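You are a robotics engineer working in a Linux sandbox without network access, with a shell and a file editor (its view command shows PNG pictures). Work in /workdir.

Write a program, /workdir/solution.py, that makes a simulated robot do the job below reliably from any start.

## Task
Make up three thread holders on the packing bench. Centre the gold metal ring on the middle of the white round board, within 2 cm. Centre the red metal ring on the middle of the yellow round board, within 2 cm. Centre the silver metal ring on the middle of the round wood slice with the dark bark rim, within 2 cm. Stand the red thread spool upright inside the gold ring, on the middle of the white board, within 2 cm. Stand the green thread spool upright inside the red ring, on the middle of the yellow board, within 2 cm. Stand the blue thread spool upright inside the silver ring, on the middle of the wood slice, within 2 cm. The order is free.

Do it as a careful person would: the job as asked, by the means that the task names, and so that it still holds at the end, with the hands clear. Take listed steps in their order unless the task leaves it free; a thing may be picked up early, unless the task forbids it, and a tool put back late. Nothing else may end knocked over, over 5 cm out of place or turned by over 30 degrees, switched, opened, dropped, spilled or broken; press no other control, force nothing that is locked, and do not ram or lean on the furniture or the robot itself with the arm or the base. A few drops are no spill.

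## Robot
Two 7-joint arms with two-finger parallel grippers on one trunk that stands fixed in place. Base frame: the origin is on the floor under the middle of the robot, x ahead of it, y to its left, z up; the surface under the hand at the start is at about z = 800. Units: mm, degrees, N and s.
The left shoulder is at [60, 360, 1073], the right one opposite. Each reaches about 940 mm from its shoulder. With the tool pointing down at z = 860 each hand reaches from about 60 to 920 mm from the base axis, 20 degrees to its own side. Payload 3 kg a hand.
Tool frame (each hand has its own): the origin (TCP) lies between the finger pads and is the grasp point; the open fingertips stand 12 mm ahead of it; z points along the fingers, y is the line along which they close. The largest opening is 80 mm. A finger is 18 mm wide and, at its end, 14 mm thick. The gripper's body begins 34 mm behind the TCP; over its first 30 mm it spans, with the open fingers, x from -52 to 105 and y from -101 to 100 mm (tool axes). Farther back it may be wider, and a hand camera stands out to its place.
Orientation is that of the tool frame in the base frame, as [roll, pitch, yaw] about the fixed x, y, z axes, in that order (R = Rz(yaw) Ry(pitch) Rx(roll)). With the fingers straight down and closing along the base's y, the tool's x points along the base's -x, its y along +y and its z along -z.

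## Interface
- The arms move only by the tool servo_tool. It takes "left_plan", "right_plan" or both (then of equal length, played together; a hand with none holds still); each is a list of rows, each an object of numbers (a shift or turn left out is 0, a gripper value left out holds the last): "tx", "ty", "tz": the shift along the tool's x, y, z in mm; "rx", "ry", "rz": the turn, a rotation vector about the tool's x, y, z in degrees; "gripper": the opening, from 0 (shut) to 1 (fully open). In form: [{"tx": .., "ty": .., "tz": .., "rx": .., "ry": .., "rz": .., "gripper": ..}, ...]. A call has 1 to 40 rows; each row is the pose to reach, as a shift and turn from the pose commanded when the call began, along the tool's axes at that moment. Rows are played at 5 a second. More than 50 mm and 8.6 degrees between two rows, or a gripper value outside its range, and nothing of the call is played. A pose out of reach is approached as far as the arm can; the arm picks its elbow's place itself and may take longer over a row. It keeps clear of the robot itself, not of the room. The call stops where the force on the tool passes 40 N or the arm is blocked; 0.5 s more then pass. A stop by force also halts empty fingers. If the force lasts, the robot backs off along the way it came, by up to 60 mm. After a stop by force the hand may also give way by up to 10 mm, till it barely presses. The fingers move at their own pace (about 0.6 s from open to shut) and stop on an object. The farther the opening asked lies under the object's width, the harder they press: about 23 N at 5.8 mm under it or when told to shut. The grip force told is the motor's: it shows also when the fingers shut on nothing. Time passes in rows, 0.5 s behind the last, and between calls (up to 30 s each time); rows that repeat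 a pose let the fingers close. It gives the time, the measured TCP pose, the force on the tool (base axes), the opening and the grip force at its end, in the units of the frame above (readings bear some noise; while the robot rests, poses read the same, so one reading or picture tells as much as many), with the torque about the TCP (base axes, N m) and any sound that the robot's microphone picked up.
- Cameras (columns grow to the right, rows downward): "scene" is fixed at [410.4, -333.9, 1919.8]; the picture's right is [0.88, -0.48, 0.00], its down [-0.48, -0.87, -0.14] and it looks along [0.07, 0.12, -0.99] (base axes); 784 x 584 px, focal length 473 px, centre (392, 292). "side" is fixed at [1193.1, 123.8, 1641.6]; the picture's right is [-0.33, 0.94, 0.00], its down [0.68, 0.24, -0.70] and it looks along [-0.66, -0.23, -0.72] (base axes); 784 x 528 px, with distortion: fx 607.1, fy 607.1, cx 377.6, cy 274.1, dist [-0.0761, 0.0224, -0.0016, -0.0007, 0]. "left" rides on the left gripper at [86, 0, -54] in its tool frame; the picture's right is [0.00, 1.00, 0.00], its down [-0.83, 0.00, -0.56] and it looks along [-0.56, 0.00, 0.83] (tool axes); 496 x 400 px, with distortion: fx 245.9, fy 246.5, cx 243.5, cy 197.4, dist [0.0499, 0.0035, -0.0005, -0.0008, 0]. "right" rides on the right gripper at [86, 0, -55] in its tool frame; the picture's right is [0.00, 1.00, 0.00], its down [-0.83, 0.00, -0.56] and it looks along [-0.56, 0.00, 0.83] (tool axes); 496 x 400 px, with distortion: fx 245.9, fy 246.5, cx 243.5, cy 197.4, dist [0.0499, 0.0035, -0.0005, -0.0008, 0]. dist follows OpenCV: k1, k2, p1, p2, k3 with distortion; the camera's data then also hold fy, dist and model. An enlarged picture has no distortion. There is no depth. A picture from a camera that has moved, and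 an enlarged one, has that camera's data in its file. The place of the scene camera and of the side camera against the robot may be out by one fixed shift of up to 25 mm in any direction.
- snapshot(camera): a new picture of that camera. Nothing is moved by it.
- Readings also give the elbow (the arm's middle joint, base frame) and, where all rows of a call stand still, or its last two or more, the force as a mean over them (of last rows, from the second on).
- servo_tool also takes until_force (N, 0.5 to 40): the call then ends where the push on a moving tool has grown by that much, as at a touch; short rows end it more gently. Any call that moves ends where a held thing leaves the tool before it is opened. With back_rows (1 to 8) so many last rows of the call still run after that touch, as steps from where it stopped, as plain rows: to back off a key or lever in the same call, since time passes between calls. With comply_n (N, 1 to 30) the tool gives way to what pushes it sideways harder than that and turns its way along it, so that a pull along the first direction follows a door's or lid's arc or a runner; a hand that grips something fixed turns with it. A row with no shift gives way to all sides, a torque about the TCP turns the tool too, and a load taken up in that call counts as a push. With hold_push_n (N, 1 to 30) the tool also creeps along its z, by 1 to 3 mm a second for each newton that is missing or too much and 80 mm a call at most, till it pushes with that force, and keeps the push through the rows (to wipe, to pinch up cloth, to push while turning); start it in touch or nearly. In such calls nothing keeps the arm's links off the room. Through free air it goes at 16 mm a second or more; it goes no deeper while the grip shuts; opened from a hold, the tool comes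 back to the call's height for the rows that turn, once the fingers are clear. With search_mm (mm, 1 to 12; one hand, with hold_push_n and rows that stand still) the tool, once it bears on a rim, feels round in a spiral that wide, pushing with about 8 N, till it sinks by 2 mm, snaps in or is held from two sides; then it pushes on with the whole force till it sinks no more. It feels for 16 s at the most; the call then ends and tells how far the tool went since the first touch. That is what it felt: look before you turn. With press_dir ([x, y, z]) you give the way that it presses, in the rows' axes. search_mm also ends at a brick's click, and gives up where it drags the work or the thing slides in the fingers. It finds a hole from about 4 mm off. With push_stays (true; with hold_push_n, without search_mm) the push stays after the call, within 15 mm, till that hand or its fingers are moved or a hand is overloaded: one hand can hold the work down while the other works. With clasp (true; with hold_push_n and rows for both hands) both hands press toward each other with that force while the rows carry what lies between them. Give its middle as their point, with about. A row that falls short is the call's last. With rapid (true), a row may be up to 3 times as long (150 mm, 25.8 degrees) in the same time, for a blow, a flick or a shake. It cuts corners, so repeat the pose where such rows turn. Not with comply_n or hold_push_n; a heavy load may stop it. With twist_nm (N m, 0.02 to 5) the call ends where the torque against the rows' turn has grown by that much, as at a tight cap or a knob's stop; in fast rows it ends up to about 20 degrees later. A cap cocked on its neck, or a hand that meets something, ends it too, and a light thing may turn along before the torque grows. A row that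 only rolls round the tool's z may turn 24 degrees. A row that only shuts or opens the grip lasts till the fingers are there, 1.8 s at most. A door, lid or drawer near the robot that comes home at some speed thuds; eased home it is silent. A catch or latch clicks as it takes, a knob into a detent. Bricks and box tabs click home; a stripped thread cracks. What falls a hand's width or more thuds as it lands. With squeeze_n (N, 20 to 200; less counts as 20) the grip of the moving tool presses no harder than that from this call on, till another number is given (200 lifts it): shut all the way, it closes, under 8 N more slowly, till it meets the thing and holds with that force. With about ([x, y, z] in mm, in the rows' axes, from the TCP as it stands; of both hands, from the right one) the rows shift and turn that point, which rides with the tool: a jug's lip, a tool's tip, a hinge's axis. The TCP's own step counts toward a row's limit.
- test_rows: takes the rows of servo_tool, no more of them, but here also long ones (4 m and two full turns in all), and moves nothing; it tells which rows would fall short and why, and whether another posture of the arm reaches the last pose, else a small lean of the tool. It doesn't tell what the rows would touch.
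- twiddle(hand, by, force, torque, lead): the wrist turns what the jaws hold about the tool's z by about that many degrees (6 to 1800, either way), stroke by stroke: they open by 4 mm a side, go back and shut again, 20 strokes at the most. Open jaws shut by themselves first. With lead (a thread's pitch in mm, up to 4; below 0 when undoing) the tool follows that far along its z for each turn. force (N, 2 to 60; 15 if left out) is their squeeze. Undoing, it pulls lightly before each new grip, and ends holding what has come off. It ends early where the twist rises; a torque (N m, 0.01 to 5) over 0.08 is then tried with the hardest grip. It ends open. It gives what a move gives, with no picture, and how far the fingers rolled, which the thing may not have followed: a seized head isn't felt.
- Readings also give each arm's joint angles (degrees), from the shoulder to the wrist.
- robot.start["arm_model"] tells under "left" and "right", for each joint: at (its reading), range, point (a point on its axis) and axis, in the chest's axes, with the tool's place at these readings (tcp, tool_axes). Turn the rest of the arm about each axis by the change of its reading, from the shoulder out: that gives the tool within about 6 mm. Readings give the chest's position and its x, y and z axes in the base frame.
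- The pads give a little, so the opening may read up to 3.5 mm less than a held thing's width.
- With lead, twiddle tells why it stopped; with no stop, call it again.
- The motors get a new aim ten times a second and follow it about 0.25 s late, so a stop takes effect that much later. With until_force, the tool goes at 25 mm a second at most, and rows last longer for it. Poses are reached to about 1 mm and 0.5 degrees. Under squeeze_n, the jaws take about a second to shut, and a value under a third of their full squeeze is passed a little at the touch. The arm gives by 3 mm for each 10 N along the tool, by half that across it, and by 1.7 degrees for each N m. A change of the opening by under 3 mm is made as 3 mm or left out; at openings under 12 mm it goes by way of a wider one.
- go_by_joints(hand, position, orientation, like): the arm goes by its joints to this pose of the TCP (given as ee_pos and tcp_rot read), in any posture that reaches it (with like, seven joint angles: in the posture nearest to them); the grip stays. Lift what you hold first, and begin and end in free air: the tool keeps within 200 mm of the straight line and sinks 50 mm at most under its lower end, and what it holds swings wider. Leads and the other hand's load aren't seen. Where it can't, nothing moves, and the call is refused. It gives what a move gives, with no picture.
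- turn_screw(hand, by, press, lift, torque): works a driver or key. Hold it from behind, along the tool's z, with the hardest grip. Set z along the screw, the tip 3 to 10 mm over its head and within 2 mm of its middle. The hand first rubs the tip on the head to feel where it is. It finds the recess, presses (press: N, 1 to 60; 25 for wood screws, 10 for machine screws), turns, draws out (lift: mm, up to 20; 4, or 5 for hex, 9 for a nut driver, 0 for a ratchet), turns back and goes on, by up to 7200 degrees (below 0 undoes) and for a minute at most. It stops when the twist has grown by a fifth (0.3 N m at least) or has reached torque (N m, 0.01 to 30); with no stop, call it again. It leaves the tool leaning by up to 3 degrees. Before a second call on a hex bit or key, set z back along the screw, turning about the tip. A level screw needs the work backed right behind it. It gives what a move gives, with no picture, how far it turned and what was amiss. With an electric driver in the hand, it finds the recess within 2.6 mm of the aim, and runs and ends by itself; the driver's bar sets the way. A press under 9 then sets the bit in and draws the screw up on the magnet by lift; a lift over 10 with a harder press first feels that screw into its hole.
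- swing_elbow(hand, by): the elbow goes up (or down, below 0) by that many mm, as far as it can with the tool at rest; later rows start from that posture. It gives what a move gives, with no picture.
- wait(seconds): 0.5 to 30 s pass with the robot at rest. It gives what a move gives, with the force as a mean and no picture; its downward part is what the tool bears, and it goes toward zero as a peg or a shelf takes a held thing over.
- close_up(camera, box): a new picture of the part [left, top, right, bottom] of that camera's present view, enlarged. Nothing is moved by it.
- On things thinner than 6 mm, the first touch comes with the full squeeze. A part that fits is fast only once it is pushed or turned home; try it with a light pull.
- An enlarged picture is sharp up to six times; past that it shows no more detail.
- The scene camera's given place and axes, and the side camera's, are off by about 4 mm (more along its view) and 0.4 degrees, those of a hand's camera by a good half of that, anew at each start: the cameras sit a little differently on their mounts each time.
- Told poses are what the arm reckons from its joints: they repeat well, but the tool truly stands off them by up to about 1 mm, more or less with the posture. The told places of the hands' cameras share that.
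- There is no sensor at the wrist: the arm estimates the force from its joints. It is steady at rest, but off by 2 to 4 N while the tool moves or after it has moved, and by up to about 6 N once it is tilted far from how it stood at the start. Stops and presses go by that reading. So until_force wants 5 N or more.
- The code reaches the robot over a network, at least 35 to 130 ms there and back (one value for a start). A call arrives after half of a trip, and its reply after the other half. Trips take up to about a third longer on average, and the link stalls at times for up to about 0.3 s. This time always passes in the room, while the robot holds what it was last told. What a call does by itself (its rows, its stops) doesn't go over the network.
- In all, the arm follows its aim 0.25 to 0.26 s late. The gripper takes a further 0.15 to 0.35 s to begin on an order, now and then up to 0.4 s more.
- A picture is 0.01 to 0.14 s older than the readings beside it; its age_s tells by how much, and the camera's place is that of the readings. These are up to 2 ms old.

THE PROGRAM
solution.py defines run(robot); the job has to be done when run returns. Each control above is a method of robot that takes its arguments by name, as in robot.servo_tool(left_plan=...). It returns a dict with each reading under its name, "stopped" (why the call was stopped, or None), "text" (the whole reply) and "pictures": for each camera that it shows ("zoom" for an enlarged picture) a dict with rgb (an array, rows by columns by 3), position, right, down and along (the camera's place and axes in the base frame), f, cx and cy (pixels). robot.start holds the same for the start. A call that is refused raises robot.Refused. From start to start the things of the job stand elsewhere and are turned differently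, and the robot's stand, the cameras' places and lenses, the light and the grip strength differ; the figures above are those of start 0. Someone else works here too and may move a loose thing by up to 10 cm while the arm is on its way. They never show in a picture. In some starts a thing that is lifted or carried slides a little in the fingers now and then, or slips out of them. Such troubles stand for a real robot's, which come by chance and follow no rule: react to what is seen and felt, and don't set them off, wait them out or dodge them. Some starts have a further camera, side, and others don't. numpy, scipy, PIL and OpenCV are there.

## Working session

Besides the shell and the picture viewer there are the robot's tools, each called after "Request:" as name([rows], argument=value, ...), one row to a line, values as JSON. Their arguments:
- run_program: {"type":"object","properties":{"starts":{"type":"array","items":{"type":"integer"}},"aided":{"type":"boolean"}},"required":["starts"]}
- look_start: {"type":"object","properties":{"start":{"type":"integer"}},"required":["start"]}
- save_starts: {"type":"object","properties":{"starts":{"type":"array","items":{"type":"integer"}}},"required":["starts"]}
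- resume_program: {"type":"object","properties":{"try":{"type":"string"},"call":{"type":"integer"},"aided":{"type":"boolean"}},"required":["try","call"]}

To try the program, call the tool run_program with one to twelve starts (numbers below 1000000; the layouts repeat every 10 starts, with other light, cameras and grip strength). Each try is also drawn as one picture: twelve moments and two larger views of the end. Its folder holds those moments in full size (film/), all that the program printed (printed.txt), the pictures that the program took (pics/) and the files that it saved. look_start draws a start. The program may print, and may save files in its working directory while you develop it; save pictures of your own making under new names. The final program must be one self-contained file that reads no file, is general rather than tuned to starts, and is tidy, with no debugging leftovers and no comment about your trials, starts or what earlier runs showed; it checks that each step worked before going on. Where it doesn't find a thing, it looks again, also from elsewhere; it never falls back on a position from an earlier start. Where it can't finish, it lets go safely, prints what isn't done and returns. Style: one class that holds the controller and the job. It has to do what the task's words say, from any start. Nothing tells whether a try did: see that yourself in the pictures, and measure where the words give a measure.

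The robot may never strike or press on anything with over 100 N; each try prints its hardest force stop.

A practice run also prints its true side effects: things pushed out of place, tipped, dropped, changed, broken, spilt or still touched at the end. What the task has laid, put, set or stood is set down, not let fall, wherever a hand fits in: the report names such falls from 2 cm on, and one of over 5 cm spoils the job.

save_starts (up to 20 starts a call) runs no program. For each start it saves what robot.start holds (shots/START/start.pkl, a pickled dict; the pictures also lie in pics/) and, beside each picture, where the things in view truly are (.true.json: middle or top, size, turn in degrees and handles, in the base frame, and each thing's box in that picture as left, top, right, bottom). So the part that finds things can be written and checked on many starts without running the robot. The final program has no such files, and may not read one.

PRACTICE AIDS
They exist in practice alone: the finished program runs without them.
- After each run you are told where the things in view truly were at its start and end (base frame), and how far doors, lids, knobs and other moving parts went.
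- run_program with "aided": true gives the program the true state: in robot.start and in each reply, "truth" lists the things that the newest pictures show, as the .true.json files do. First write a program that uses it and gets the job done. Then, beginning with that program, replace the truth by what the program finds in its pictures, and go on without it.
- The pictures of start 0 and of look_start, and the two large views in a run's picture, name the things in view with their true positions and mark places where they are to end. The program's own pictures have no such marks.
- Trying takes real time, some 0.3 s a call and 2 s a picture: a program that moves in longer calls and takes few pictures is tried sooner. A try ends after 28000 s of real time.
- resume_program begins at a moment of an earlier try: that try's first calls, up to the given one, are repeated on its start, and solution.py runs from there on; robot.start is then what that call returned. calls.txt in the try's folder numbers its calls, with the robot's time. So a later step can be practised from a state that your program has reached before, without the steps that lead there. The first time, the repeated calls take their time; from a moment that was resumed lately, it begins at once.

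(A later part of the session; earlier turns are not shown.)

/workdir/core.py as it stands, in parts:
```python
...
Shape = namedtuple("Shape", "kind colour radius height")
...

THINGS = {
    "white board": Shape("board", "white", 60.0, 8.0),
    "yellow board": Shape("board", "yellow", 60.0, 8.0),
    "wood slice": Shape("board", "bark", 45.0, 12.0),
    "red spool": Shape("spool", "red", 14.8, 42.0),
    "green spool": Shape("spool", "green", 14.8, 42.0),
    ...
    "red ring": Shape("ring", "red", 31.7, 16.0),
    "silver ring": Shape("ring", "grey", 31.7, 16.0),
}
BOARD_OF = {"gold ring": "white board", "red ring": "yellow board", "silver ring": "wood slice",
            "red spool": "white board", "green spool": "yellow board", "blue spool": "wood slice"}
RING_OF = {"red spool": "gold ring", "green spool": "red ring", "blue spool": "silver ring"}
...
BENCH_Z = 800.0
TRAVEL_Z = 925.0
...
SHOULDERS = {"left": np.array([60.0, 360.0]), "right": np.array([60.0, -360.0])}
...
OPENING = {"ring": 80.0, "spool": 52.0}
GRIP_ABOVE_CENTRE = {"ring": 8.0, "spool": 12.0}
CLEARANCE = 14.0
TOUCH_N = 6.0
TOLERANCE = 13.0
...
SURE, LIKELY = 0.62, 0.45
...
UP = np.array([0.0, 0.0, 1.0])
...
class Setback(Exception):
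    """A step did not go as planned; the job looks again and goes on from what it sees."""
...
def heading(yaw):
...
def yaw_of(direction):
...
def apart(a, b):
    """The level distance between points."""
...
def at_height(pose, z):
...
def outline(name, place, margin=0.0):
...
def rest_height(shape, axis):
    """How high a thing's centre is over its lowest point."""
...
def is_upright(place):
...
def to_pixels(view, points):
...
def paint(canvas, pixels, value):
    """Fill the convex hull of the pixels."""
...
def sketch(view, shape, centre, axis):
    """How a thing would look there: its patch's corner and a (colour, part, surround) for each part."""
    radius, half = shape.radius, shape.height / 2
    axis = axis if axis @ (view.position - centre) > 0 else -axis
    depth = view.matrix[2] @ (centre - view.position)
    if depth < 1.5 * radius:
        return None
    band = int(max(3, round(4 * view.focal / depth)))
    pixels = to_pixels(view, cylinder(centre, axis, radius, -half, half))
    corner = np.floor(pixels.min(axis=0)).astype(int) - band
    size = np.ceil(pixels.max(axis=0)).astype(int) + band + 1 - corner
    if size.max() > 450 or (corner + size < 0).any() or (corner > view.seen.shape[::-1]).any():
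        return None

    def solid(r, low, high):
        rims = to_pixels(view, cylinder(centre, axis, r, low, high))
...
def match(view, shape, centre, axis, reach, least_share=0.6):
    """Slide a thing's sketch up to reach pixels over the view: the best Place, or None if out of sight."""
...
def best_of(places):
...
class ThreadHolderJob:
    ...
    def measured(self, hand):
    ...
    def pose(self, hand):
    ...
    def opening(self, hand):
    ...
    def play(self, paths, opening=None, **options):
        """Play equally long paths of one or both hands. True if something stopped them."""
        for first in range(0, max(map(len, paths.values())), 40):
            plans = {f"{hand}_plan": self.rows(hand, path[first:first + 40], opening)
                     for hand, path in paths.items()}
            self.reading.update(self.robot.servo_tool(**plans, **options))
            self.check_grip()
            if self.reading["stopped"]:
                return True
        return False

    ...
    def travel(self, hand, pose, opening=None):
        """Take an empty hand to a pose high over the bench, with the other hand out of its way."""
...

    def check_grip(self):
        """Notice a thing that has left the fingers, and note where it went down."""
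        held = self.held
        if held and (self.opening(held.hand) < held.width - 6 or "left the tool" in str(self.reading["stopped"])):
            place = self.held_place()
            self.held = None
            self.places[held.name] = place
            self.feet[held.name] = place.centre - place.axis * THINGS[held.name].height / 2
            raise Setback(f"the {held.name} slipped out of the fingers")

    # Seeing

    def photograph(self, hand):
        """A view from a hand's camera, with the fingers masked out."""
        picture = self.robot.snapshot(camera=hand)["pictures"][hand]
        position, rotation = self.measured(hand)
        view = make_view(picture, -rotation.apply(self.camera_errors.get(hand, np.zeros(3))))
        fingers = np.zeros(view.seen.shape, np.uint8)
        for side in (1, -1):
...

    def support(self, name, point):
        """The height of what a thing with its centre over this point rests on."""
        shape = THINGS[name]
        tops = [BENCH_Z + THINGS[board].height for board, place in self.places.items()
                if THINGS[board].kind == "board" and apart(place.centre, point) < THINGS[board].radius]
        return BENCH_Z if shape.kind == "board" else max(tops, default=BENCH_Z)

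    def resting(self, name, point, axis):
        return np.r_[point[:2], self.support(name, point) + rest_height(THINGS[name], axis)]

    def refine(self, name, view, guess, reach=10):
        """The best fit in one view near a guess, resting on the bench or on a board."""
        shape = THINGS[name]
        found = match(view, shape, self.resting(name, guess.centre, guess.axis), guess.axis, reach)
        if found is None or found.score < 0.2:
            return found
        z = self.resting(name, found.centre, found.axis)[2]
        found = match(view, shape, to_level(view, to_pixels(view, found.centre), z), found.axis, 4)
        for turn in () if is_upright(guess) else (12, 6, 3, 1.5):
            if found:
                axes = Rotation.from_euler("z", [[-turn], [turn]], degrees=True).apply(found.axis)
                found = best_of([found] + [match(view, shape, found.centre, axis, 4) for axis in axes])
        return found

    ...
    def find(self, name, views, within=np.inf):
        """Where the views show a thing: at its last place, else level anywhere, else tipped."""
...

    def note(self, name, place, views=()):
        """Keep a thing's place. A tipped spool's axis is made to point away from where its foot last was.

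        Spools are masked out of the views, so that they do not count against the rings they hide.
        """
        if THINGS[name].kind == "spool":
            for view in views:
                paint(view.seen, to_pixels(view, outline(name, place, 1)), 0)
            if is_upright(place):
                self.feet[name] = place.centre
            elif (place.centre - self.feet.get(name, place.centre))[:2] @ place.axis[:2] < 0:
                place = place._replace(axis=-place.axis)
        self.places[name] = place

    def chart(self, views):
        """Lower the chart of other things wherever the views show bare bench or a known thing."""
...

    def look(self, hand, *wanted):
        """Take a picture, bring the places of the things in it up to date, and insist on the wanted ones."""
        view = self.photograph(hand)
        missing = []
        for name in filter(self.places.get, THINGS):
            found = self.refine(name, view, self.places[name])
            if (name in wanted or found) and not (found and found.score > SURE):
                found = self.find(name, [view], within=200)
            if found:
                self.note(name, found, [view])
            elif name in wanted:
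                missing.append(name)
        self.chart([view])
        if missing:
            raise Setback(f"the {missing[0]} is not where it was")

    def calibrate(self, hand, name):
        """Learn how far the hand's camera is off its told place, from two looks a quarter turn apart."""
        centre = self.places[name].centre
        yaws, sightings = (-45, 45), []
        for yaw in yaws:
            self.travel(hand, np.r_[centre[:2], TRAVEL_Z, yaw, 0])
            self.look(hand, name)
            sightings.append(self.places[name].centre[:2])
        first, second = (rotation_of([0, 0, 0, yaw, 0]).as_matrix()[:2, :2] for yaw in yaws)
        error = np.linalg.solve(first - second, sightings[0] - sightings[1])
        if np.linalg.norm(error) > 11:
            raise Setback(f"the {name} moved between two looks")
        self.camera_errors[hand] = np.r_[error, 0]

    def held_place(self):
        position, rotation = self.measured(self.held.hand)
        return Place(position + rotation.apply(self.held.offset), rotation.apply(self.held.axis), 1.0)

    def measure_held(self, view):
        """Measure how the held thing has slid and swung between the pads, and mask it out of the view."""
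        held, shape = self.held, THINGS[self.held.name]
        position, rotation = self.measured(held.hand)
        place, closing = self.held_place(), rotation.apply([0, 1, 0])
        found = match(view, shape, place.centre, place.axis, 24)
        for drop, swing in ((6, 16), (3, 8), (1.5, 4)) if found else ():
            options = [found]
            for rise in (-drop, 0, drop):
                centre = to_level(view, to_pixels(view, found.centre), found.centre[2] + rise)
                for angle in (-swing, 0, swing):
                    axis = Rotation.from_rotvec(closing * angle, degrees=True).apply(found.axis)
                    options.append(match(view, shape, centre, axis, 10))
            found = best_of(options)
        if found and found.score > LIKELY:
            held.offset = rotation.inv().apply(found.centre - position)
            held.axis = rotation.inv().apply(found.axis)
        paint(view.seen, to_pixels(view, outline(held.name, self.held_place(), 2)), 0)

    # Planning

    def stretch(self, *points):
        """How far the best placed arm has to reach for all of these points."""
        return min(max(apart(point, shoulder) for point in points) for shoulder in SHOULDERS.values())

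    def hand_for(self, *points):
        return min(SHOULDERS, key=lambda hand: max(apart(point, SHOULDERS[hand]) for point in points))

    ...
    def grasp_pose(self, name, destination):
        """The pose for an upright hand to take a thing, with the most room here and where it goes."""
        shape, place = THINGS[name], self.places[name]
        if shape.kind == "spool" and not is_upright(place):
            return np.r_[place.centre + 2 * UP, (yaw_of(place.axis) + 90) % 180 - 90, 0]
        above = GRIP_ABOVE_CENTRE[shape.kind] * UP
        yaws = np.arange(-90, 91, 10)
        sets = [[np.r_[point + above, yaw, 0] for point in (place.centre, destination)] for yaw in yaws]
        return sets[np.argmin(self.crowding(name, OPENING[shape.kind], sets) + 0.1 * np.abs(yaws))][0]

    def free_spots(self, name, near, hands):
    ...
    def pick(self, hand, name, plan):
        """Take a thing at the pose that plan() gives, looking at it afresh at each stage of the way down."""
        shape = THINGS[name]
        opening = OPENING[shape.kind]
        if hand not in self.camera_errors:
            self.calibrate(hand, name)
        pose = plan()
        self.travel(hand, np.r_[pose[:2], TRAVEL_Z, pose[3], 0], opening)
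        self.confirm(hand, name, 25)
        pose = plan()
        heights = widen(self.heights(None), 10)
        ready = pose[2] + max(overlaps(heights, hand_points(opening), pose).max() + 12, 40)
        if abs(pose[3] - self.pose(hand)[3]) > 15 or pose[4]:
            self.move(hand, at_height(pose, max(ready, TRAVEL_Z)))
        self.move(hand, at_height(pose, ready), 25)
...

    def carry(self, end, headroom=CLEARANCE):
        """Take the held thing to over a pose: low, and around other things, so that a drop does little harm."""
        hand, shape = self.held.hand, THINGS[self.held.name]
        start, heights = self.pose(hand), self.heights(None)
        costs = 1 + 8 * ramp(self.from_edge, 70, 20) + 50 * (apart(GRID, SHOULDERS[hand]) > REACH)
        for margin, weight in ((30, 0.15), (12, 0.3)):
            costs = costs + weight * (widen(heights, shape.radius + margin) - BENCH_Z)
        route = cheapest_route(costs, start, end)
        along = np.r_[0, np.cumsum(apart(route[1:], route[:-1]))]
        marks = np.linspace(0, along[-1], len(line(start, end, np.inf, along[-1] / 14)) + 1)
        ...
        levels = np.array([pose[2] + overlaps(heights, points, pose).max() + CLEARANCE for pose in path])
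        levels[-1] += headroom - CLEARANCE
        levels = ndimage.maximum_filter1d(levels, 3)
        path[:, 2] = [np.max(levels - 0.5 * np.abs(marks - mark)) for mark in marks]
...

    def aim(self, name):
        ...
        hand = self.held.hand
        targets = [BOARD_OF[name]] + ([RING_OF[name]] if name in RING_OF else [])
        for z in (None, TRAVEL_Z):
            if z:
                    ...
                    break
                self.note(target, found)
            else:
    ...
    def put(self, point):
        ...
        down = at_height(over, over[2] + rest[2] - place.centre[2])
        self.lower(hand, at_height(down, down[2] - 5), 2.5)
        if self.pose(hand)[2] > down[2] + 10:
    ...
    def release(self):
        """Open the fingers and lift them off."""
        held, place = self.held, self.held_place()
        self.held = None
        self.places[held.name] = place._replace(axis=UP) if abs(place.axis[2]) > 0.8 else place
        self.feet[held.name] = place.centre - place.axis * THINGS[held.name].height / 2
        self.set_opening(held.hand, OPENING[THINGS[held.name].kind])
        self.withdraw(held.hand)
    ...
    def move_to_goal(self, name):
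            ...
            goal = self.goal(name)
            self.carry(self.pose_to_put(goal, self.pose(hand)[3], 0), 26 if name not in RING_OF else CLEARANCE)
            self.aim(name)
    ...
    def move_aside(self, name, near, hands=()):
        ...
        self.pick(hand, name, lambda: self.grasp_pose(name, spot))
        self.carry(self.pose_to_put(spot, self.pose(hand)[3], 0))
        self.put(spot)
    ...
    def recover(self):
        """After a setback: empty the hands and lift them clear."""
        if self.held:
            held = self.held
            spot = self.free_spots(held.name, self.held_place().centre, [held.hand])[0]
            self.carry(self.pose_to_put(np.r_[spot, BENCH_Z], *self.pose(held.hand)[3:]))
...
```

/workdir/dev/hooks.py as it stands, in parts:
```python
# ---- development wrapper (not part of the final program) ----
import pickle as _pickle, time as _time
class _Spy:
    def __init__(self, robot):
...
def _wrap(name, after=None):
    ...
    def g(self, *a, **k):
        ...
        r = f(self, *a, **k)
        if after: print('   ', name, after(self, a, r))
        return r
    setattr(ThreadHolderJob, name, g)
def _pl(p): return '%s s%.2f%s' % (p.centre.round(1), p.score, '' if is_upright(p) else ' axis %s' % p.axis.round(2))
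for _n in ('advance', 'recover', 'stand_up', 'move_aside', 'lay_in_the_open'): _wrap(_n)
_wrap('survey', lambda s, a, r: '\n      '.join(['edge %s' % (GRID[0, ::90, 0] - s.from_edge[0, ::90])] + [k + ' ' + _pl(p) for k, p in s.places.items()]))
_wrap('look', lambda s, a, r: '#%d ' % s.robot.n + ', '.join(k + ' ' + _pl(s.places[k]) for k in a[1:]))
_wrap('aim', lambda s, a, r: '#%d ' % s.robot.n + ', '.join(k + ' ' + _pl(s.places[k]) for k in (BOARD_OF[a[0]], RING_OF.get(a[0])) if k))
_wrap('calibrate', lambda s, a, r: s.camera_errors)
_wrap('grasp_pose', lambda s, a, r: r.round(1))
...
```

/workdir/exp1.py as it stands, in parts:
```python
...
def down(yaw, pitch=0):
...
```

```bash
cd /workdir; cat > dev/ed.py <<'EOF'
class Ed:
    def __init__(s,p='/workdir/core.py'): s.p=p; s.s=open(p).read()
    def rep(s,a,b):
        assert s.s.count(a)==1,(a,s.s.count(a)); s.s=s.s.replace(a,b)
    def span(s,a,b,new):
        assert s.s.count(a)==1,(a,s.s.count(a)); i=s.s.index(a); j=s.s.index(b,i+1); s.s=s.s[:i]+new+s.s[j:]
    def save(s): open(s.p,'w').write(s.s)
EOF
cat > dev/e1.py <<'EOF'
from ed import Ed
e=Ed()
boards='''    "white board": Shape("board", "white", 60.0, 8.0),
    "yellow board": Shape("board", "yellow", 60.0, 8.0),
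    "wood slice": Shape("board", "bark", 45.0, 12.0),
'''
e.rep(boards,'')
e.rep('''    "silver ring": Shape("ring", "grey", 31.7, 16.0),
''','''    "silver ring": Shape("ring", "grey", 31.7, 16.0),
'''+boards)
e.rep('THINGS = {','# Taller things come first: they are found first, and then masked out where they hide the flatter ones.\nTHINGS = {')
e.rep('''GRIP_ABOVE_CENTRE = {"ring": 8.0, "spool": 12.0}
CLEARANCE = 14.0
''','''GRIP_ABOVE_CENTRE = {"ring": 8.0, "spool": 16.0}
# More than a held thing can sink in the fingers, yet so little that it lands upright if it drops.
CLEARANCE = 21.0
''')
e.rep('''    band = int(max(3, round(4 * view.focal / depth)))''','''    band = int(max(3, round((10 if radius > 50 else 4) * view.focal / depth)))''')
# slips
e.rep('''            self.check_grip()
''','''            self.check_grip(paths)
''')
e.span('    def check_grip(self):','    # Seeing','''    def check_grip(self, paths):
        """Notice a thing that has left the fingers. It went down two rows before the hand came to rest."""
        held = self.held
        if held and (self.opening(held.hand) < held.width - 6 or "left the tool" in str(self.reading["stopped"])):
            place, path = self.held_place(), np.array(paths[held.hand])[:, :3]
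            row = np.linalg.norm(path - self.pose(held.hand)[:3], axis=1).argmin()
            self.let_go(place._replace(centre=place.centre + path[max(row - 2, 0)] - path[row]))
            raise Setback(f"the {held.name} slipped out of the fingers")

    def let_go(self, place):
        """Note that the held thing is now on its own at this place."""
        name, self.held = self.held.name, None
        self.places[name] = place._replace(axis=UP) if abs(place.axis[2]) > 0.8 else place
        self.feet[name] = place.centre - place.axis * THINGS[name].height / 2

''')
e.rep('''        held, place = self.held, self.held_place()
        self.held = None
        self.places[held.name] = place._replace(axis=UP) if abs(place.axis[2]) > 0.8 else place
        self.feet[held.name] = place.centre - place.axis * THINGS[held.name].height / 2
''','''        held = self.held
        self.let_go(self.held_place())
''')
# support of a leaning ring
e.span('    def support(self, name, point):','    def refine(','''    def resting(self, name, point, axis):
        """The centre of a thing that is over this point, with its lowest part on the bench or a board."""
        shape = THINGS[name]
        lowest = point[:2] + (shape.radius * heading(yaw_of(axis))[:2] if shape.kind == "ring" and axis[2] < 0.99 else 0)
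        tops = [THINGS[board].height for board, place in self.places.items()
                if THINGS[board].kind == "board" != shape.kind and apart(place.centre, lowest) < THINGS[board].radius]
        return np.r_[point[:2], BENCH_Z + max(tops, default=0) + rest_height(shape, axis)]

''')
e.span('    def note(self, name, place, views=()):','            if is_upright(place):','''    def note(self, name, place, views=()):
        """Keep a thing's place. A tipped spool's axis is made to point away from where its foot last was."""
        for view in views if THINGS[name].kind != "board" else ():
            paint(view.seen, to_pixels(view, outline(name, place, 1)), 0)
        if THINGS[name].kind == "spool":
''')
e.span('    def look(self, hand, *wanted):','    def held_place(self):','''    def look(self, hand, *wanted):
        """Take a picture: find the wanted things afresh, and follow other things that have clearly moved."""
        view = self.photograph(hand)
        if self.held:
            self.measure_held(view)
        missing = []
        for name in filter(self.places.get, THINGS):
            last = self.places[name]
            found = self.find(name, [view], 200) if name in wanted or self.refine(name, view, last) else None
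            if name not in wanted and not (found and found.score > SURE and apart(found.centre, last.centre) > 10):
                found = last
            if found:
                self.note(name, found, [view])
            else:
                missing.append(name)
        self.chart([view])
        if missing:
            raise Setback(f"the {missing[0]} is not where it was")

    def calibrate(self, hand):
        """Learn how far the hand's camera is off its told place, by looking at one thing from four poses."""
        name = min(self.places, key=lambda thing: apart(self.places[thing].centre, SHOULDERS[hand])
                   + 300 * (THINGS[thing].kind != "ring"))
        place, shots, error = self.places[name], [], np.zeros(3)
        for aside, yaw in ((0, -45), (-75, 0), (75, 0), (0, 45)):
            self.travel(hand, np.array([place.centre[0], place.centre[1] + aside, TRAVEL_Z, yaw, 0]), 80)
            shots.append((self.photograph(hand), self.measured(hand)[1].as_matrix()))
        for _ in range(3):
            equations, sightings = [], []
            for view, axes in shots:
                found = self.refine(name, view, place, 24)
                if found is None or found.score < 0.3:
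                    raise Setback(f"the {name} is not where it was")
                ray = found.centre - view.position
                equations.append(np.c_[np.eye(2), ((np.eye(3) - np.outer(ray, UP) / ray[2]) @ axes)[:2]])
                sightings.append(found.centre[:2])
            solution, misfit = np.linalg.lstsq(np.vstack(equations), np.hstack(sightings), rcond=None)[:2]
            error += solution[2:]
            for view, axes in shots:
                view.position = view.position - axes @ solution[2:]
        if misfit[0] > 30 or np.linalg.norm(error) > 22:
            raise Setback(f"the {name} moved between two looks")
        self.camera_errors[hand] = error

''')
e.span('    def measure_held(self, view):','    # Planning','''    def measure_held(self, view):
        """Measure how far the held thing has sunk and swung between the pads, and mask it out of the view."""
        held, shape = self.held, THINGS[self.held.name]
        position, rotation = self.measured(held.hand)
        place = self.held_place()
        swings = Rotation.from_rotvec(np.outer([0, -10, 10, -20, 20], rotation.apply([0, 1, 0])), degrees=True)
        fits = [match(view, shape, place.centre - sunk * UP, axis, 6)
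                for sunk in range(-3, 19, 3) for axis in swings.apply(place.axis)]
        found = best_of(fit._replace(score=fit.score - 0.3 * np.linalg.norm(fit.axis - place.axis))
                        for fit in fits if fit)
        if found and found.score > LIKELY:
            held.offset = rotation.inv().apply(found.centre - position) * [1, 0, 1]
            held.axis = rotation.inv().apply(found.axis)
        paint(view.seen, to_pixels(view, outline(held.name, self.held_place(), 2)), 0)

''')
e.rep('''            self.calibrate(hand, name)
''','''            self.calibrate(hand)
''')
e.rep('''        if shape.kind == "spool" and not is_upright(place):
            return np.r_[place.centre + 2 * UP, (yaw_of(place.axis) + 90) % 180 - 90, 0]
        above = GRIP_ABOVE_CENTRE[shape.kind] * UP
''','''        above = GRIP_ABOVE_CENTRE[shape.kind] * UP
        if not is_upright(place):
            return np.r_[place.centre + (above / 2 if shape.kind == "ring" else 2 * UP),
                         (yaw_of(place.axis) + 90) % 180 - 90, 0]
''')
e.rep("def carry(self, end, headroom=CLEARANCE):","def carry(self, end):")
e.rep("        levels[-1] += headroom - CLEARANCE\n","")
e.rep("self.pose(hand)[3], 0), 26 if name not in RING_OF else CLEARANCE)","self.pose(hand)[3], 0))")
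e.rep('''        targets = [BOARD_OF[name]] + ([RING_OF[name]] if name in RING_OF else [])
''','''        targets = ([RING_OF[name]] if name in RING_OF else []) + [BOARD_OF[name]]
''')
e.rep("self.note(target, found)","self.note(target, found, [view])")
e.rep("at_height(down, down[2] - 5), 2.5)","at_height(down, down[2] - 8), 2.5)")
e.rep('''        if self.held:
            self.measure_held(view)
        missing''','''        missing''')
e.save()
h=Ed('/workdir/dev/hooks.py')
h.rep("class _Spy:","import builtins as _b\n_dbg = open('dbg.txt', 'w')\ndef print(*a):\n    _b.print(*a, file=_dbg, flush=True)\n    if str(a[0]).startswith(('Setback', 'Not done', 'All three', 'cpu', 'WRONG')): _b.print(*[str(x)[:110] for x in a])\nclass _Spy:")
h.rep("        if after: print('   ', name, after(self, a, r))\n","""        if after: print('   ', name, after(self, a, r))
        if name in ('look', 'survey', 'aim') and self.robot.T:
            for n_, p in self.places.items():
                kind = {'spool': 'thread spool', 'ring': 'wire coil', 'board': 'round board', 'slice': 'wood slice'}[n_.split()[1]]
                d = min([np.linalg.norm(p.centre - t['centre']) for t in self.robot.T if t['name'] == kind], default=0)
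                if d > 14 and (name == 'survey' or n_ in a): print('WRONG #%d %s %s by %.0f' % (self.robot.n, name, n_, d))
""")
h.rep("_wrap('calibrate', lambda s, a, r: s.camera_errors)","_wrap('calibrate', lambda s, a, r: s.camera_errors[a[0]].round(1))")
h.rep("import pickle as _pickle, time as _time","import pickle as _pickle, time as _time\nnp.set_printoptions(suppress=True)")
h.save()
EOF
python3 dev/e1.py; python3 dev/t2.py | cut -c 1-130; cat core.py dev/hooks.py > solution.py
```

```text
20 8.9s [505. 505. 505. 505. 505.] 3/0.77 3/0.93 4/0.82 3/0.93 0/0.81 2/0.77 3/0.77 3/0.81 3/0.78 3/0.73 [0.0, 0.0, 0.0, 0.0, 0.0,
21 16.3s [500. 500. 500. 500. 500.] 3/0.77 4/0.92 5/0.82 5/0.93 1/0.79 4/0.81 4/0.76 5/0.79 4/0.77 5/0.71 [30.0, 0.0, 0.0, 0.0, 0.
22 13.4s [505. 505. 505. 505. 505.] 2/0.76 2/0.94 2/0.84 1/0.93 3/0.76 3/0.80 4/0.74 2/0.86 2/0.77 3/0.71 [0.0, 0.0, 0.0, -10.0, 0
23 9.0s [505. 505. 505. 505. 505.] 5/0.83 4/0.93 2/0.86 4/0.93 8/0.84 4/0.78 5/0.79 7/0.83 5/0.78 4/0.72 [0.0, 0.0, 0.0, 0.0, 0.0,
24 16.0s [500. 500. 500. 500. 500.] 3/0.75 1/0.93 2/0.71 1/0.90 4/0.78 4/0.78 1/0.72 2/0.72 4/0.76 2/0.59 [20.0, 0.0, 0.0, 0.0, 10
25 10.5s [500. 500. 500. 500. 500.] 5/0.79 6/0.92 6/0.79 5/0.94 5/0.79 4/0.78 5/0.76 6/0.81 5/0.75 5/0.67 [0.0, 0.0, 0.0, 0.0, 0.0
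26 15.7s [505. 505. 505. 505. 505.] 3/0.79 3/0.93 1/0.83 1/0.93 4/0.75 3/0.78 4/0.62 2/0.81 3/0.81 2/0.73 [30.0, 0.0, 0.0, 0.0, 0.
27 12.3s [505. 505. 505. 505. 505.] 1/0.78 2/0.92 1/0.81 1/0.94 3/0.82 3/0.77 2/0.77 1/0.77 2/0.75 2/0.69 [0.0, 0.0, 0.0, 0.0, 0.0
28 7.7s [505. 505. 505. 505. 505.] 1/0.80 2/0.94 2/0.79 1/0.92 3/0.77 3/0.78 0/0.76 1/0.81 2/0.76 2/0.71 [0.0, 0.0, 0.0, 0.0, 0.0,
29 8.8s [500. 500. 500. 500. 500.] 5/0.78 5/0.94 4/0.84 4/0.94 5/0.79 6/0.77 6/0.79 6/0.85 6/0.78 5/0.71 [0.0, 0.0, 0.0, 10.0, 0.0
```

Request:
run_program(starts=[0,3,4,9,30,31,32,35,36,37,38,33], aided=true)

```text
start 0: the program ran to its end; ended at 205 s after 136 calls; force stops 0; side effects: none; picture: runs/011_start0/film.png
truly, at the start (base frame, mm): wire coil middle [626.0, -199.0, 808.0], turned -113.0 degrees; round board middle [594.0, 6.0, 804.0], turned 172.0 degrees; wire coil middle [641.0, 267.0, 808.0], turned 169.0 degrees; round board middle [704.0, 153.0, 804.0], turned 89.0 degrees; wire coil middle [548.0, -622.0, 808.0], turned 71.0 degrees; wood slice middle [594.0, -317.0, 806.0], turned 88.0 degrees; thread spool middle [708.0, 31.0, 821.0], turned -134.0 degrees; thread spool middle [591.0, 373.0, 821.0], turned 69.0 degrees; thread spool middle [701.0, -41.0, 821.0], turned 109.0 degrees; thread spool middle [690.0, 390.0, 821.0], turned 90.0 degrees; badge front middle [810.0, 290.0, 803.0], turned 90.0 degrees; badge back middle [810.0, 360.0, 803.0], turned 90.0 degrees; leather tag middle [820.0, 165.0, 802.0], turned -90.0 degrees; badge back middle [810.0, 430.0, 803.0], turned 90.0 degrees; leather tag middle [820.0, 100.0, 802.0], turned -90.0 degrees; paint pot middle [810.0, 510.0, 818.0], turned 90.0 degrees
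truly, at the end (base frame, mm): wire coil middle [594.0, 6.0, 816.0], turned -111.0 degrees; round board middle [594.0, 6.0, 804.0], turned 172.0 degrees; wire coil middle [704.0, 152.0, 816.0], turned 169.0 degrees; round board middle [704.0, 153.0, 804.0], turned 89.0 degrees; wire coil middle [600.0, -318.0, 820.0], turned 71.0 degrees; wood slice middle [594.0, -317.0, 806.0], turned 88.0 degrees; thread spool middle [594.0, 5.0, 829.0], turned -149.0 degrees; thread spool middle [704.0, 151.0, 829.0], turned 70.0 degrees; thread spool middle [598.0, -318.0, 833.0], turned 108.0 degrees; thread spool middle [690.0, 390.0, 821.0], turned 90.0 degrees; paint pot middle [810.0, 510.0, 818.0], turned 90.0 degrees; glue stick middle [810.0, -650.0, 844.0], turned -90.0 degrees
All three thread holders are made up.
cpu 19 real 419

start 3: the program ran to its end; ended at 219 s after 150 calls; force stops 0; side effects: none; picture: runs/011_start3/film.png
truly, at the start (base frame, mm): wire coil middle [640.0, -246.0, 808.0], turned -113.0 degrees; round board middle [625.0, -100.0, 804.0], turned 90.0 degrees; wire coil middle [585.0, 329.0, 808.0], turned 72.0 degrees; round board middle [599.0, 62.0, 804.0], turned -142.0 degrees; wire coil middle [634.0, -643.0, 808.0], turned 169.0 degrees; wood slice middle [594.0, -368.0, 806.0], turned -35.0 degrees; thread spool middle [682.0, 232.0, 821.0], turned 174.0 degrees; thread spool middle [720.0, 138.0, 821.0], turned -147.0 degrees; thread spool middle [539.0, -192.0, 821.0], turned 105.0 degrees; thread spool middle [690.0, 340.0, 821.0], turned 90.0 degrees; leather tag middle [820.0, 115.0, 802.0], turned -90.0 degrees; badge front middle [810.0, 240.0, 803.0], turned 90.0 degrees; leather tag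 middle [820.0, 50.0, 802.0], turned -90.0 degrees; badge back middle [810.0, 310.0, 803.0], turned 90.0 degrees; badge back middle [810.0, 380.0, 803.0], turned 90.0 degrees; rubber stamp middle [810.0, -285.0, 835.0], turned -90.0 degrees
truly, at the end (base frame, mm): wire coil middle [624.0, -99.0, 816.0], turned -109.0 degrees; round board middle [625.0, -100.0, 804.0], turned 90.0 degrees; wire coil middle [597.0, 61.0, 816.0], turned 72.0 degrees; round board middle [599.0, 62.0, 804.0], turned -142.0 degrees; wire coil middle [597.0, -368.0, 820.0], turned 169.0 degrees; wood slice middle [594.0, -368.0, 806.0], turned -35.0 degrees; thread spool middle [624.0, -100.0, 829.0], turned 173.0 degrees; thread spool middle [596.0, 60.0, 829.0], turned -146.0 degrees; thread spool middle [596.0, -367.0, 833.0], turned 107.0 degrees; thread spool middle [690.0, 340.0, 821.0], turned 90.0 degrees; paint pot middle [810.0, 535.0, 818.0], turned 90.0 degrees
Setback: the gold ring has moved
All three thread holders are made up.
cpu 20 real 455

start 4: the program ran to its end; ended at 200 s after 135 calls; force stops 0; side effects: none; picture: runs/011_start4/film.png
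truly, at the start (base frame, mm): wire coil middle [683.0, -206.0, 808.0], turned -89.0 degrees; round board middle [582.0, -56.0, 804.0], turned -92.0 degrees; wire coil middle [641.0, 472.0, 808.0], turned 145.0 degrees; round board middle [591.0, 94.0, 804.0], turned -172.0 degrees; wire coil middle [702.0, -579.0, 808.0], turned 19.0 degrees; wood slice middle [563.0, -237.0, 806.0], turned 60.0 degrees; thread spool middle [708.0, -139.0, 821.0], turned 91.0 degrees; thread spool middle [658.0, 341.0, 821.0], turned -100.0 degrees; thread spool middle [714.0, -313.0, 821.0], turned -142.0 degrees; leather tag middle [820.0, 165.0, 802.0], turned -90.0 degrees; leather tag middle [820.0, 100.0, 802.0], turned -90.0 degrees; badge front middle [810.0, 290.0, 803.0], turned 90.0 degrees; thread spool middle [690.0, 390.0, 821.0], turned 90.0 degrees; badge back middle [810.0, 360.0, 803.0], turned 90.0 degrees; rubber stamp middle [810.0, -235.0, 835.0], turned -90.0 degrees; flat kit box middle [840.0, -90.0, 815.0], turned -90.0 degrees
truly, at the end (base frame, mm): wire coil middle [579.0, -56.0, 816.0], turned -89.0 degrees; round board middle [582.0, -56.0, 804.0], turned -92.0 degrees; wire coil middle [590.0, 94.0, 816.0], turned 144.0 degrees; round board middle [591.0, 94.0, 804.0], turned -172.0 degrees; wire coil middle [566.0, -237.0, 820.0], turned 20.0 degrees; wood slice middle [563.0, -237.0, 806.0], turned 60.0 degrees; thread spool middle [582.0, -56.0, 829.0], turned 91.0 degrees; thread spool middle [591.0, 94.0, 829.0], turned -99.0 degrees; thread spool middle [567.0, -236.0, 833.0], turned -142.0 degrees; thread spool middle [690.0, 390.0, 821.0], turned 90.0 degrees; paint pot middle [810.0, 510.0, 818.0], turned 90.0 degrees; glue stick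 middle [810.0, -650.0, 844.0], turned -90.0 degrees
All three thread holders are made up.
cpu 20 real 380

start 9: the program ran to its end; ended at 265 s after 175 calls; force stops 0; side effects: none; picture: runs/011_start9/film.png
truly, at the start (base frame, mm): wire coil middle [655.0, -100.0, 808.0], turned 95.0 degrees; round board middle [610.0, 33.0, 804.0], turned -20.0 degrees; wire coil middle [559.0, 493.0, 808.0], turned -150.0 degrees; round board middle [588.0, 231.0, 804.0], turned -163.0 degrees; wire coil middle [611.0, -481.0, 808.0], turned 129.0 degrees; wood slice middle [555.0, -225.0, 806.0], turned 139.0 degrees; thread spool middle [752.0, 135.0, 821.0], turned 178.0 degrees; thread spool middle [745.0, 369.0, 821.0], turned 122.0 degrees; thread spool middle [738.0, -181.0, 821.0], turned -142.0 degrees; thread spool middle [690.0, 440.0, 821.0], turned 90.0 degrees; leather tag middle [820.0, 215.0, 802.0], turned -90.0 degrees; leather tag middle [820.0, 150.0, 802.0], turned -90.0 degrees; badge front middle [810.0, 340.0, 803.0], turned 90.0 degrees; badge back middle [810.0, 410.0, 803.0], turned 90.0 degrees; rubber stamp middle [810.0, -185.0, 835.0], turned -90.0 degrees; ink pad middle [810.0, -290.0, 807.0], turned 90.0 degrees
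truly, at the end (base frame, mm): wire coil middle [610.0, 34.0, 816.0], turned 96.0 degrees; round board middle [610.0, 33.0, 804.0], turned -20.0 degrees; wire coil middle [587.0, 234.0, 816.0], turned -153.0 degrees; round board middle [588.0, 231.0, 804.0], turned -163.0 degrees; wire coil middle [556.0, -224.0, 820.0], turned 129.0 degrees; wood slice middle [555.0, -225.0, 806.0], turned 139.0 degrees; thread spool middle [609.0, 35.0, 829.0], turned 178.0 degrees; thread spool middle [586.0, 235.0, 829.0], turned 122.0 degrees; thread spool middle [558.0, -223.0, 833.0], turned -143.0 degrees; thread spool middle [690.0, 440.0, 821.0], turned 90.0 degrees; glue stick middle [810.0, -600.0, 844.0], turned -90.0 degrees; paint pot middle [810.0, 560.0, 818.0], turned 90.0 degrees
Setback: the red ring slipped out of the fingers
Setback: the silver ring slipped out of the fingers
All three thread holders are made up.
cpu 26 real 470

start 30: the program ran to its end; ended at 440 s after 319 calls; force stops 0; side effects: thread spool tipped; picture: runs/011_start30/film.png
truly, at the start (base frame, mm): wire coil middle [626.0, -199.0, 808.0], turned -113.0 degrees; round board middle [594.0, 6.0, 804.0], turned 172.0 degrees; wire coil middle [641.0, 267.0, 808.0], turned 169.0 degrees; round board middle [704.0, 153.0, 804.0], turned 89.0 degrees; wire coil middle [548.0, -622.0, 808.0], turned 71.0 degrees; wood slice middle [594.0, -317.0, 806.0], turned 88.0 degrees; thread spool middle [708.0, 31.0, 821.0], turned -134.0 degrees; thread spool middle [591.0, 373.0, 821.0], turned 69.0 degrees; thread spool middle [701.0, -41.0, 821.0], turned 109.0 degrees; thread spool middle [690.0, 390.0, 821.0], turned 90.0 degrees; rubber stamp middle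 [810.0, -235.0, 835.0], turned -90.0 degrees; ink pad middle [810.0, -340.0, 807.0], turned 90.0 degrees; badge front middle [810.0, 290.0, 803.0], turned 90.0 degrees; leather tag middle [820.0, 165.0, 802.0], turned -90.0 degrees; wooden plaque middle [810.0, -450.0, 806.0], turned -90.0 degrees; leather tag middle [820.0, 100.0, 802.0], turned -90.0 degrees
truly, at the end (base frame, mm): wire coil middle [590.0, 5.0, 816.0], turned -111.0 degrees; round board middle [594.0, 6.0, 804.0], turned 172.0 degrees; wire coil middle [702.0, 153.0, 816.0], turned 168.0 degrees; round board middle [704.0, 153.0, 804.0], turned 89.0 degrees; wire coil middle [594.0, -318.0, 820.0], turned 71.0 degrees; wood slice middle [594.0, -317.0, 806.0], turned 88.0 degrees; thread spool middle [696.0, 5.0, 814.0], turned -98.0 degrees; thread spool middle [701.0, 153.0, 829.0], turned 70.0 degrees; thread spool middle [593.0, -317.0, 833.0], turned 108.0 degrees; thread spool middle [690.0, 390.0, 821.0], turned 90.0 degrees; paint pot middle [810.0, 510.0, 818.0], turned 90.0 degrees; glue stick middle [810.0, -650.0, 844.0], turned -90.0 degrees
Setback: the gold ring slipped out of the fingers
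Setback: the red ring slipped out of the fingers
Setback: the red spool slipped out of the fingers
Setback: the hand met something on its way down to the red spool
Setback: the hand met something on its way down to the red spool
Setback: the hand met something on its way down to the red spool
Setback: the hand met something on its way down to the red spool
Setback: the hand met something on its way down to the red spool
Setback: the hand met something on its way down to the red spool
Setback: the hand met something on its way down to the red spool
Not done: red spool
cpu 59 real 751

start 31: the program ran to its end; ended at 205 s after 135 calls; force stops 0; side effects: none; picture: runs/011_start31/film.png
truly, at the start (base frame, mm): wire coil middle [676.0, -191.0, 808.0], turned 0.0 degrees; round board middle [695.0, -70.0, 804.0], turned -5.0 degrees; wire coil middle [646.0, 252.0, 808.0], turned -57.0 degrees; round board middle [618.0, 110.0, 804.0], turned -31.0 degrees; wire coil middle [711.0, -568.0, 808.0], turned -68.0 degrees; wood slice middle [570.0, -299.0, 806.0], turned -18.0 degrees; thread spool middle [746.0, 121.0, 821.0], turned 126.0 degrees; thread spool middle [574.0, 357.0, 821.0], turned 19.0 degrees; thread spool middle [700.0, -351.0, 821.0], turned -72.0 degrees; rubber stamp middle [810.0, -235.0, 835.0], turned -90.0 degrees; ink pad middle [810.0, -340.0, 807.0], turned 90.0 degrees; flat kit box middle [840.0, -90.0, 815.0], turned -90.0 degrees; wooden plaque middle [810.0, -450.0, 806.0], turned -90.0 degrees; rubber stamp middle [895.0, -235.0, 835.0], turned -90.0 degrees; leather tag middle [820.0, 100.0, 802.0], turned -90.0 degrees; leather tag middle [820.0, 165.0, 802.0], turned -90.0 degrees
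truly, at the end (base frame, mm): wire coil middle [699.0, -69.0, 816.0], turned 0.0 degrees; round board middle [695.0, -70.0, 804.0], turned -5.0 degrees; wire coil middle [620.0, 109.0, 816.0], turned -57.0 degrees; round board middle [618.0, 110.0, 804.0], turned -31.0 degrees; wire coil middle [574.0, -300.0, 820.0], turned -68.0 degrees; wood slice middle [570.0, -299.0, 806.0], turned -18.0 degrees; thread spool middle [697.0, -70.0, 829.0], turned 126.0 degrees; thread spool middle [619.0, 109.0, 829.0], turned 19.0 degrees; thread spool middle [575.0, -301.0, 833.0], turned -72.0 degrees; thread spool middle [690.0, 390.0, 821.0], turned 90.0 degrees; paint pot middle [810.0, 510.0, 818.0], turned 90.0 degrees
All three thread holders are made up.
cpu 18 real 406

start 32: the program ran to its end; ended at 224 s after 150 calls; force stops 0; side effects: none; picture: runs/011_start32/film.png
truly, at the start (base frame, mm): wire coil middle [620.0, -172.0, 808.0], turned 73.0 degrees; round board middle [591.0, -34.0, 804.0], turned -54.0 degrees; wire coil middle [605.0, 381.0, 808.0], turned 159.0 degrees; round board middle [678.0, 141.0, 804.0], turned 109.0 degrees; wire coil middle [605.0, -465.0, 808.0], turned 168.0 degrees; wood slice middle [646.0, -347.0, 806.0], turned 107.0 degrees; thread spool middle [730.0, -139.0, 821.0], turned -174.0 degrees; thread spool middle [539.0, 287.0, 821.0], turned -161.0 degrees; thread spool middle [543.0, -158.0, 821.0], turned 133.0 degrees; thread spool middle [690.0, 390.0, 821.0], turned 90.0 degrees; leather tag middle [820.0, 165.0, 802.0], turned -90.0 degrees; leather tag middle [820.0, 100.0, 802.0], turned -90.0 degrees; badge front middle [810.0, 290.0, 803.0], turned 90.0 degrees; rubber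 stamp middle [810.0, -235.0, 835.0], turned -90.0 degrees; badge back middle [810.0, 360.0, 803.0], turned 90.0 degrees; ink pad middle [810.0, -340.0, 807.0], turned 90.0 degrees
truly, at the end (base frame, mm): wire coil middle [587.0, -34.0, 816.0], turned 73.0 degrees; round board middle [591.0, -34.0, 804.0], turned -54.0 degrees; wire coil middle [679.0, 140.0, 816.0], turned 158.0 degrees; round board middle [678.0, 141.0, 804.0], turned 109.0 degrees; wire coil middle [647.0, -348.0, 820.0], turned 166.0 degrees; wood slice middle [646.0, -347.0, 806.0], turned 107.0 degrees; thread spool middle [589.0, -35.0, 829.0], turned -174.0 degrees; thread spool middle [681.0, 140.0, 829.0], turned -160.0 degrees; thread spool middle [647.0, -348.0, 833.0], turned 134.0 degrees; thread spool middle [690.0, 390.0, 821.0], turned 90.0 degrees; paint pot middle [810.0, 510.0, 818.0], turned 90.0 degrees
Setback: the silver ring has moved
All three thread holders are made up.
cpu 25 real 464

start 35: the program ran to its end; ended at 199 s after 135 calls; force stops 0; side effects: none; picture: runs/011_start35/film.png
truly, at the start (base frame, mm): wire coil middle [534.0, -122.0, 808.0], turned -123.0 degrees; round board middle [625.0, 0.0, 804.0], turned 90.0 degrees; wire coil middle [610.0, 395.0, 808.0], turned 70.0 degrees; round board middle [577.0, 191.0, 804.0], turned 148.0 degrees; wire coil middle [627.0, -612.0, 808.0], turned 91.0 degrees; wood slice middle [636.0, -490.0, 806.0], turned 68.0 degrees; thread spool middle [726.0, 252.0, 821.0], turned 71.0 degrees; thread spool middle [716.0, 328.0, 821.0], turned 65.0 degrees; thread spool middle [741.0, -209.0, 821.0], turned 41.0 degrees; leather tag middle [820.0, 150.0, 802.0], turned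 -90.0 degrees; leather tag middle [820.0, 215.0, 802.0], turned -90.0 degrees; thread spool middle [690.0, 440.0, 821.0], turned 90.0 degrees; badge front middle [810.0, 340.0, 803.0], turned 90.0 degrees; badge back middle [810.0, 410.0, 803.0], turned 90.0 degrees; flat kit box middle [840.0, -40.0, 815.0], turned -90.0 degrees; rubber stamp middle [810.0, -185.0, 835.0], turned -90.0 degrees
truly, at the end (base frame, mm): wire coil middle [621.0, 0.0, 816.0], turned -123.0 degrees; round board middle [625.0, 0.0, 804.0], turned 90.0 degrees; wire coil middle [575.0, 190.0, 816.0], turned 70.0 degrees; round board middle [577.0, 191.0, 804.0], turned 148.0 degrees; wire coil middle [636.0, -491.0, 820.0], turned 92.0 degrees; wood slice middle [636.0, -490.0, 806.0], turned 68.0 degrees; thread spool middle [620.0, -2.0, 829.0], turned 71.0 degrees; thread spool middle [575.0, 189.0, 829.0], turned 66.0 degrees; thread spool middle [637.0, -492.0, 833.0], turned 40.0 degrees; thread spool middle [690.0, 440.0, 821.0], turned 90.0 degrees; glue stick middle [810.0, -600.0, 844.0], turned -90.0 degrees; paint pot middle [810.0, 560.0, 818.0], turned 90.0 degrees
All three thread holders are made up.
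cpu 18 real 359

start 36: the program ran to its end; ended at 204 s after 135 calls; force stops 0; side effects: none; picture: runs/011_start36/film.png
truly, at the start (base frame, mm): wire coil middle [719.0, -132.0, 808.0], turned 72.0 degrees; round board middle [618.0, -8.0, 804.0], turned -87.0 degrees; wire coil middle [573.0, 451.0, 808.0], turned -27.0 degrees; round board middle [669.0, 190.0, 804.0], turned -82.0 degrees; wire coil middle [627.0, -490.0, 808.0], turned 134.0 degrees; wood slice middle [611.0, -244.0, 806.0], turned -8.0 degrees; thread spool middle [532.0, 156.0, 821.0], turned 130.0 degrees; thread spool middle [664.0, 471.0, 821.0], turned 99.0 degrees; thread spool middle [526.0, -109.0, 821.0], turned -47.0 degrees; rubber stamp middle [810.0, -235.0, 835.0], turned -90.0 degrees; thread spool middle [690.0, 390.0, 821.0], turned 90.0 degrees; ink pad middle [810.0, -340.0, 807.0], turned 90.0 degrees; flat kit box middle [840.0, -90.0, 815.0], turned -90.0 degrees; badge front middle [810.0, 290.0, 803.0], turned 90.0 degrees; wooden plaque middle [810.0, -450.0, 806.0], turned -90.0 degrees; leather tag middle [820.0, 165.0, 802.0], turned -90.0 degrees
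truly, at the end (base frame, mm): wire coil middle [616.0, -8.0, 816.0], turned 72.0 degrees; round board middle [618.0, -8.0, 804.0], turned -87.0 degrees; wire coil middle [668.0, 189.0, 816.0], turned -27.0 degrees; round board middle [669.0, 190.0, 804.0], turned -82.0 degrees; wire coil middle [610.0, -243.0, 820.0], turned 134.0 degrees; wood slice middle [611.0, -244.0, 806.0], turned -8.0 degrees; thread spool middle [616.0, -9.0, 829.0], turned 131.0 degrees; thread spool middle [667.0, 190.0, 829.0], turned 100.0 degrees; thread spool middle [609.0, -243.0, 833.0], turned -46.0 degrees; thread spool middle [690.0, 390.0, 821.0], turned 90.0 degrees; paint pot middle [810.0, 510.0, 818.0], turned 90.0 degrees; glue stick middle [810.0, -650.0, 844.0], turned -90.0 degrees
All three thread holders are made up.
cpu 18 real 367

start 37: the program ran to its end; ended at 198 s after 135 calls; force stops 0; side effects: none; picture: runs/011_start37/film.png
truly, at the start (base frame, mm): wire coil middle [677.0, -249.0, 808.0], turned -118.0 degrees; round board middle [650.0, -73.0, 804.0], turned -90.0 degrees; wire coil middle [568.0, 355.0, 808.0], turned -154.0 degrees; round board middle [576.0, 136.0, 804.0], turned -46.0 degrees; wire coil middle [538.0, -595.0, 808.0], turned 64.0 degrees; wood slice middle [692.0, -488.0, 806.0], turned 21.0 degrees; thread spool middle [716.0, -175.0, 821.0], turned -106.0 degrees; thread spool middle [716.0, 290.0, 821.0], turned -115.0 degrees; thread spool middle [543.0, -158.0, 821.0], turned -28.0 degrees; leather tag middle [820.0, 165.0, 802.0], turned -90.0 degrees; leather tag middle [820.0, 100.0, 802.0], turned -90.0 degrees; thread spool middle [690.0, 390.0, 821.0], turned 90.0 degrees; badge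 front middle [810.0, 290.0, 803.0], turned 90.0 degrees; badge back middle [810.0, 360.0, 803.0], turned 90.0 degrees; flat kit box middle [840.0, -90.0, 815.0], turned -90.0 degrees
truly, at the end (base frame, mm): wire coil middle [649.0, -72.0, 816.0], turned -118.0 degrees; round board middle [650.0, -73.0, 804.0], turned -90.0 degrees; wire coil middle [578.0, 136.0, 816.0], turned -155.0 degrees; round board middle [576.0, 136.0, 804.0], turned -46.0 degrees; wire coil middle [691.0, -488.0, 820.0], turned 61.0 degrees; wood slice middle [692.0, -488.0, 806.0], turned 21.0 degrees; thread spool middle [648.0, -71.0, 829.0], turned -106.0 degrees; thread spool middle [578.0, 137.0, 829.0], turned -114.0 degrees; thread spool middle [694.0, -489.0, 833.0], turned -28.0 degrees; thread spool middle [690.0, 390.0, 821.0], turned 90.0 degrees; paint pot middle [810.0, 510.0, 818.0], turned 90.0 degrees
All three thread holders are made up.
cpu 18 real 357

start 38: the program ran to its end; ended at 201 s after 135 calls; force stops 0; side effects: none; picture: runs/011_start38/film.png
truly, at the start (base frame, mm): wire coil middle [604.0, -245.0, 808.0], turned 42.0 degrees; round board middle [573.0, -74.0, 804.0], turned -114.0 degrees; wire coil middle [524.0, 285.0, 808.0], turned 93.0 degrees; round board middle [662.0, 87.0, 804.0], turned 3.0 degrees; wire coil middle [687.0, -541.0, 808.0], turned -135.0 degrees; wood slice middle [647.0, -370.0, 806.0], turned -67.0 degrees; thread spool middle [731.0, 182.0, 821.0], turned -81.0 degrees; thread spool middle [731.0, 275.0, 821.0], turned -79.0 degrees; thread spool middle [730.0, -119.0, 821.0], turned -27.0 degrees; thread spool middle [690.0, 340.0, 821.0], turned 90.0 degrees; badge front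 middle [810.0, 240.0, 803.0], turned 90.0 degrees; badge back middle [810.0, 310.0, 803.0], turned 90.0 degrees; rubber stamp middle [810.0, -285.0, 835.0], turned -90.0 degrees; leather tag middle [820.0, 115.0, 802.0], turned -90.0 degrees; badge back middle [810.0, 380.0, 803.0], turned 90.0 degrees; ink pad middle [810.0, -390.0, 807.0], turned 90.0 degrees
truly, at the end (base frame, mm): wire coil middle [573.0, -73.0, 816.0], turned 42.0 degrees; round board middle [573.0, -74.0, 804.0], turned -114.0 degrees; wire coil middle [662.0, 87.0, 816.0], turned 93.0 degrees; round board middle [662.0, 87.0, 804.0], turned 3.0 degrees; wire coil middle [648.0, -369.0, 820.0], turned -135.0 degrees; wood slice middle [647.0, -370.0, 806.0], turned -67.0 degrees; thread spool middle [573.0, -73.0, 829.0], turned -69.0 degrees; thread spool middle [661.0, 86.0, 829.0], turned -78.0 degrees; thread spool middle [651.0, -369.0, 833.0], turned -27.0 degrees; thread spool middle [690.0, 340.0, 821.0], turned 90.0 degrees
All three thread holders are made up.
cpu 21 real 385

start 33: the program ran to its end; ended at 262 s after 190 calls; force stops 0; side effects: none; picture: runs/011_start33/film.png
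truly, at the start (base frame, mm): wire coil middle [640.0, -246.0, 808.0], turned -113.0 degrees; round board middle [625.0, -100.0, 804.0], turned 90.0 degrees; wire coil middle [585.0, 329.0, 808.0], turned 72.0 degrees; round board middle [599.0, 62.0, 804.0], turned -142.0 degrees; wire coil middle [634.0, -643.0, 808.0], turned 169.0 degrees; wood slice middle [594.0, -368.0, 806.0], turned -35.0 degrees; thread spool middle [682.0, 232.0, 821.0], turned 174.0 degrees; thread spool middle [720.0, 138.0, 821.0], turned -148.0 degrees; thread spool middle [539.0, -192.0, 821.0], turned 105.0 degrees; thread spool middle [690.0, 340.0, 821.0], turned 90.0 degrees; rubber stamp middle [810.0, -285.0, 835.0], turned -90.0 degrees; leather tag middle [820.0, 115.0, 802.0], turned -90.0 degrees; ink pad middle [810.0, -390.0, 807.0], turned 90.0 degrees; badge front middle [810.0, 240.0, 803.0], turned 90.0 degrees; leather tag middle [820.0, 50.0, 802.0], turned -90.0 degrees; badge back middle [810.0, 310.0, 803.0], turned 90.0 degrees
truly, at the end (base frame, mm): wire coil middle [624.0, -101.0, 816.0], turned -120.0 degrees; round board middle [625.0, -100.0, 804.0], turned 90.0 degrees; wire coil middle [603.0, 60.0, 816.0], turned 74.0 degrees; round board middle [599.0, 61.0, 804.0], turned -142.0 degrees; wire coil middle [598.0, -369.0, 820.0], turned 169.0 degrees; wood slice middle [594.0, -368.0, 806.0], turned -35.0 degrees; thread spool middle [622.0, -102.0, 829.0], turned 175.0 degrees; thread spool middle [600.0, 60.0, 829.0], turned -147.0 degrees; thread spool middle [596.0, -369.0, 833.0], turned 107.0 degrees; thread spool middle [690.0, 340.0, 821.0], turned 90.0 degrees
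WRONG #22 look gold ring by 14
Setback: the gold ring has moved
Setback: the gold ring slipped out of the fingers
Setback: the blue spool slipped out of the fingers
All three thread holders are made up.
cpu 25 real 456
```

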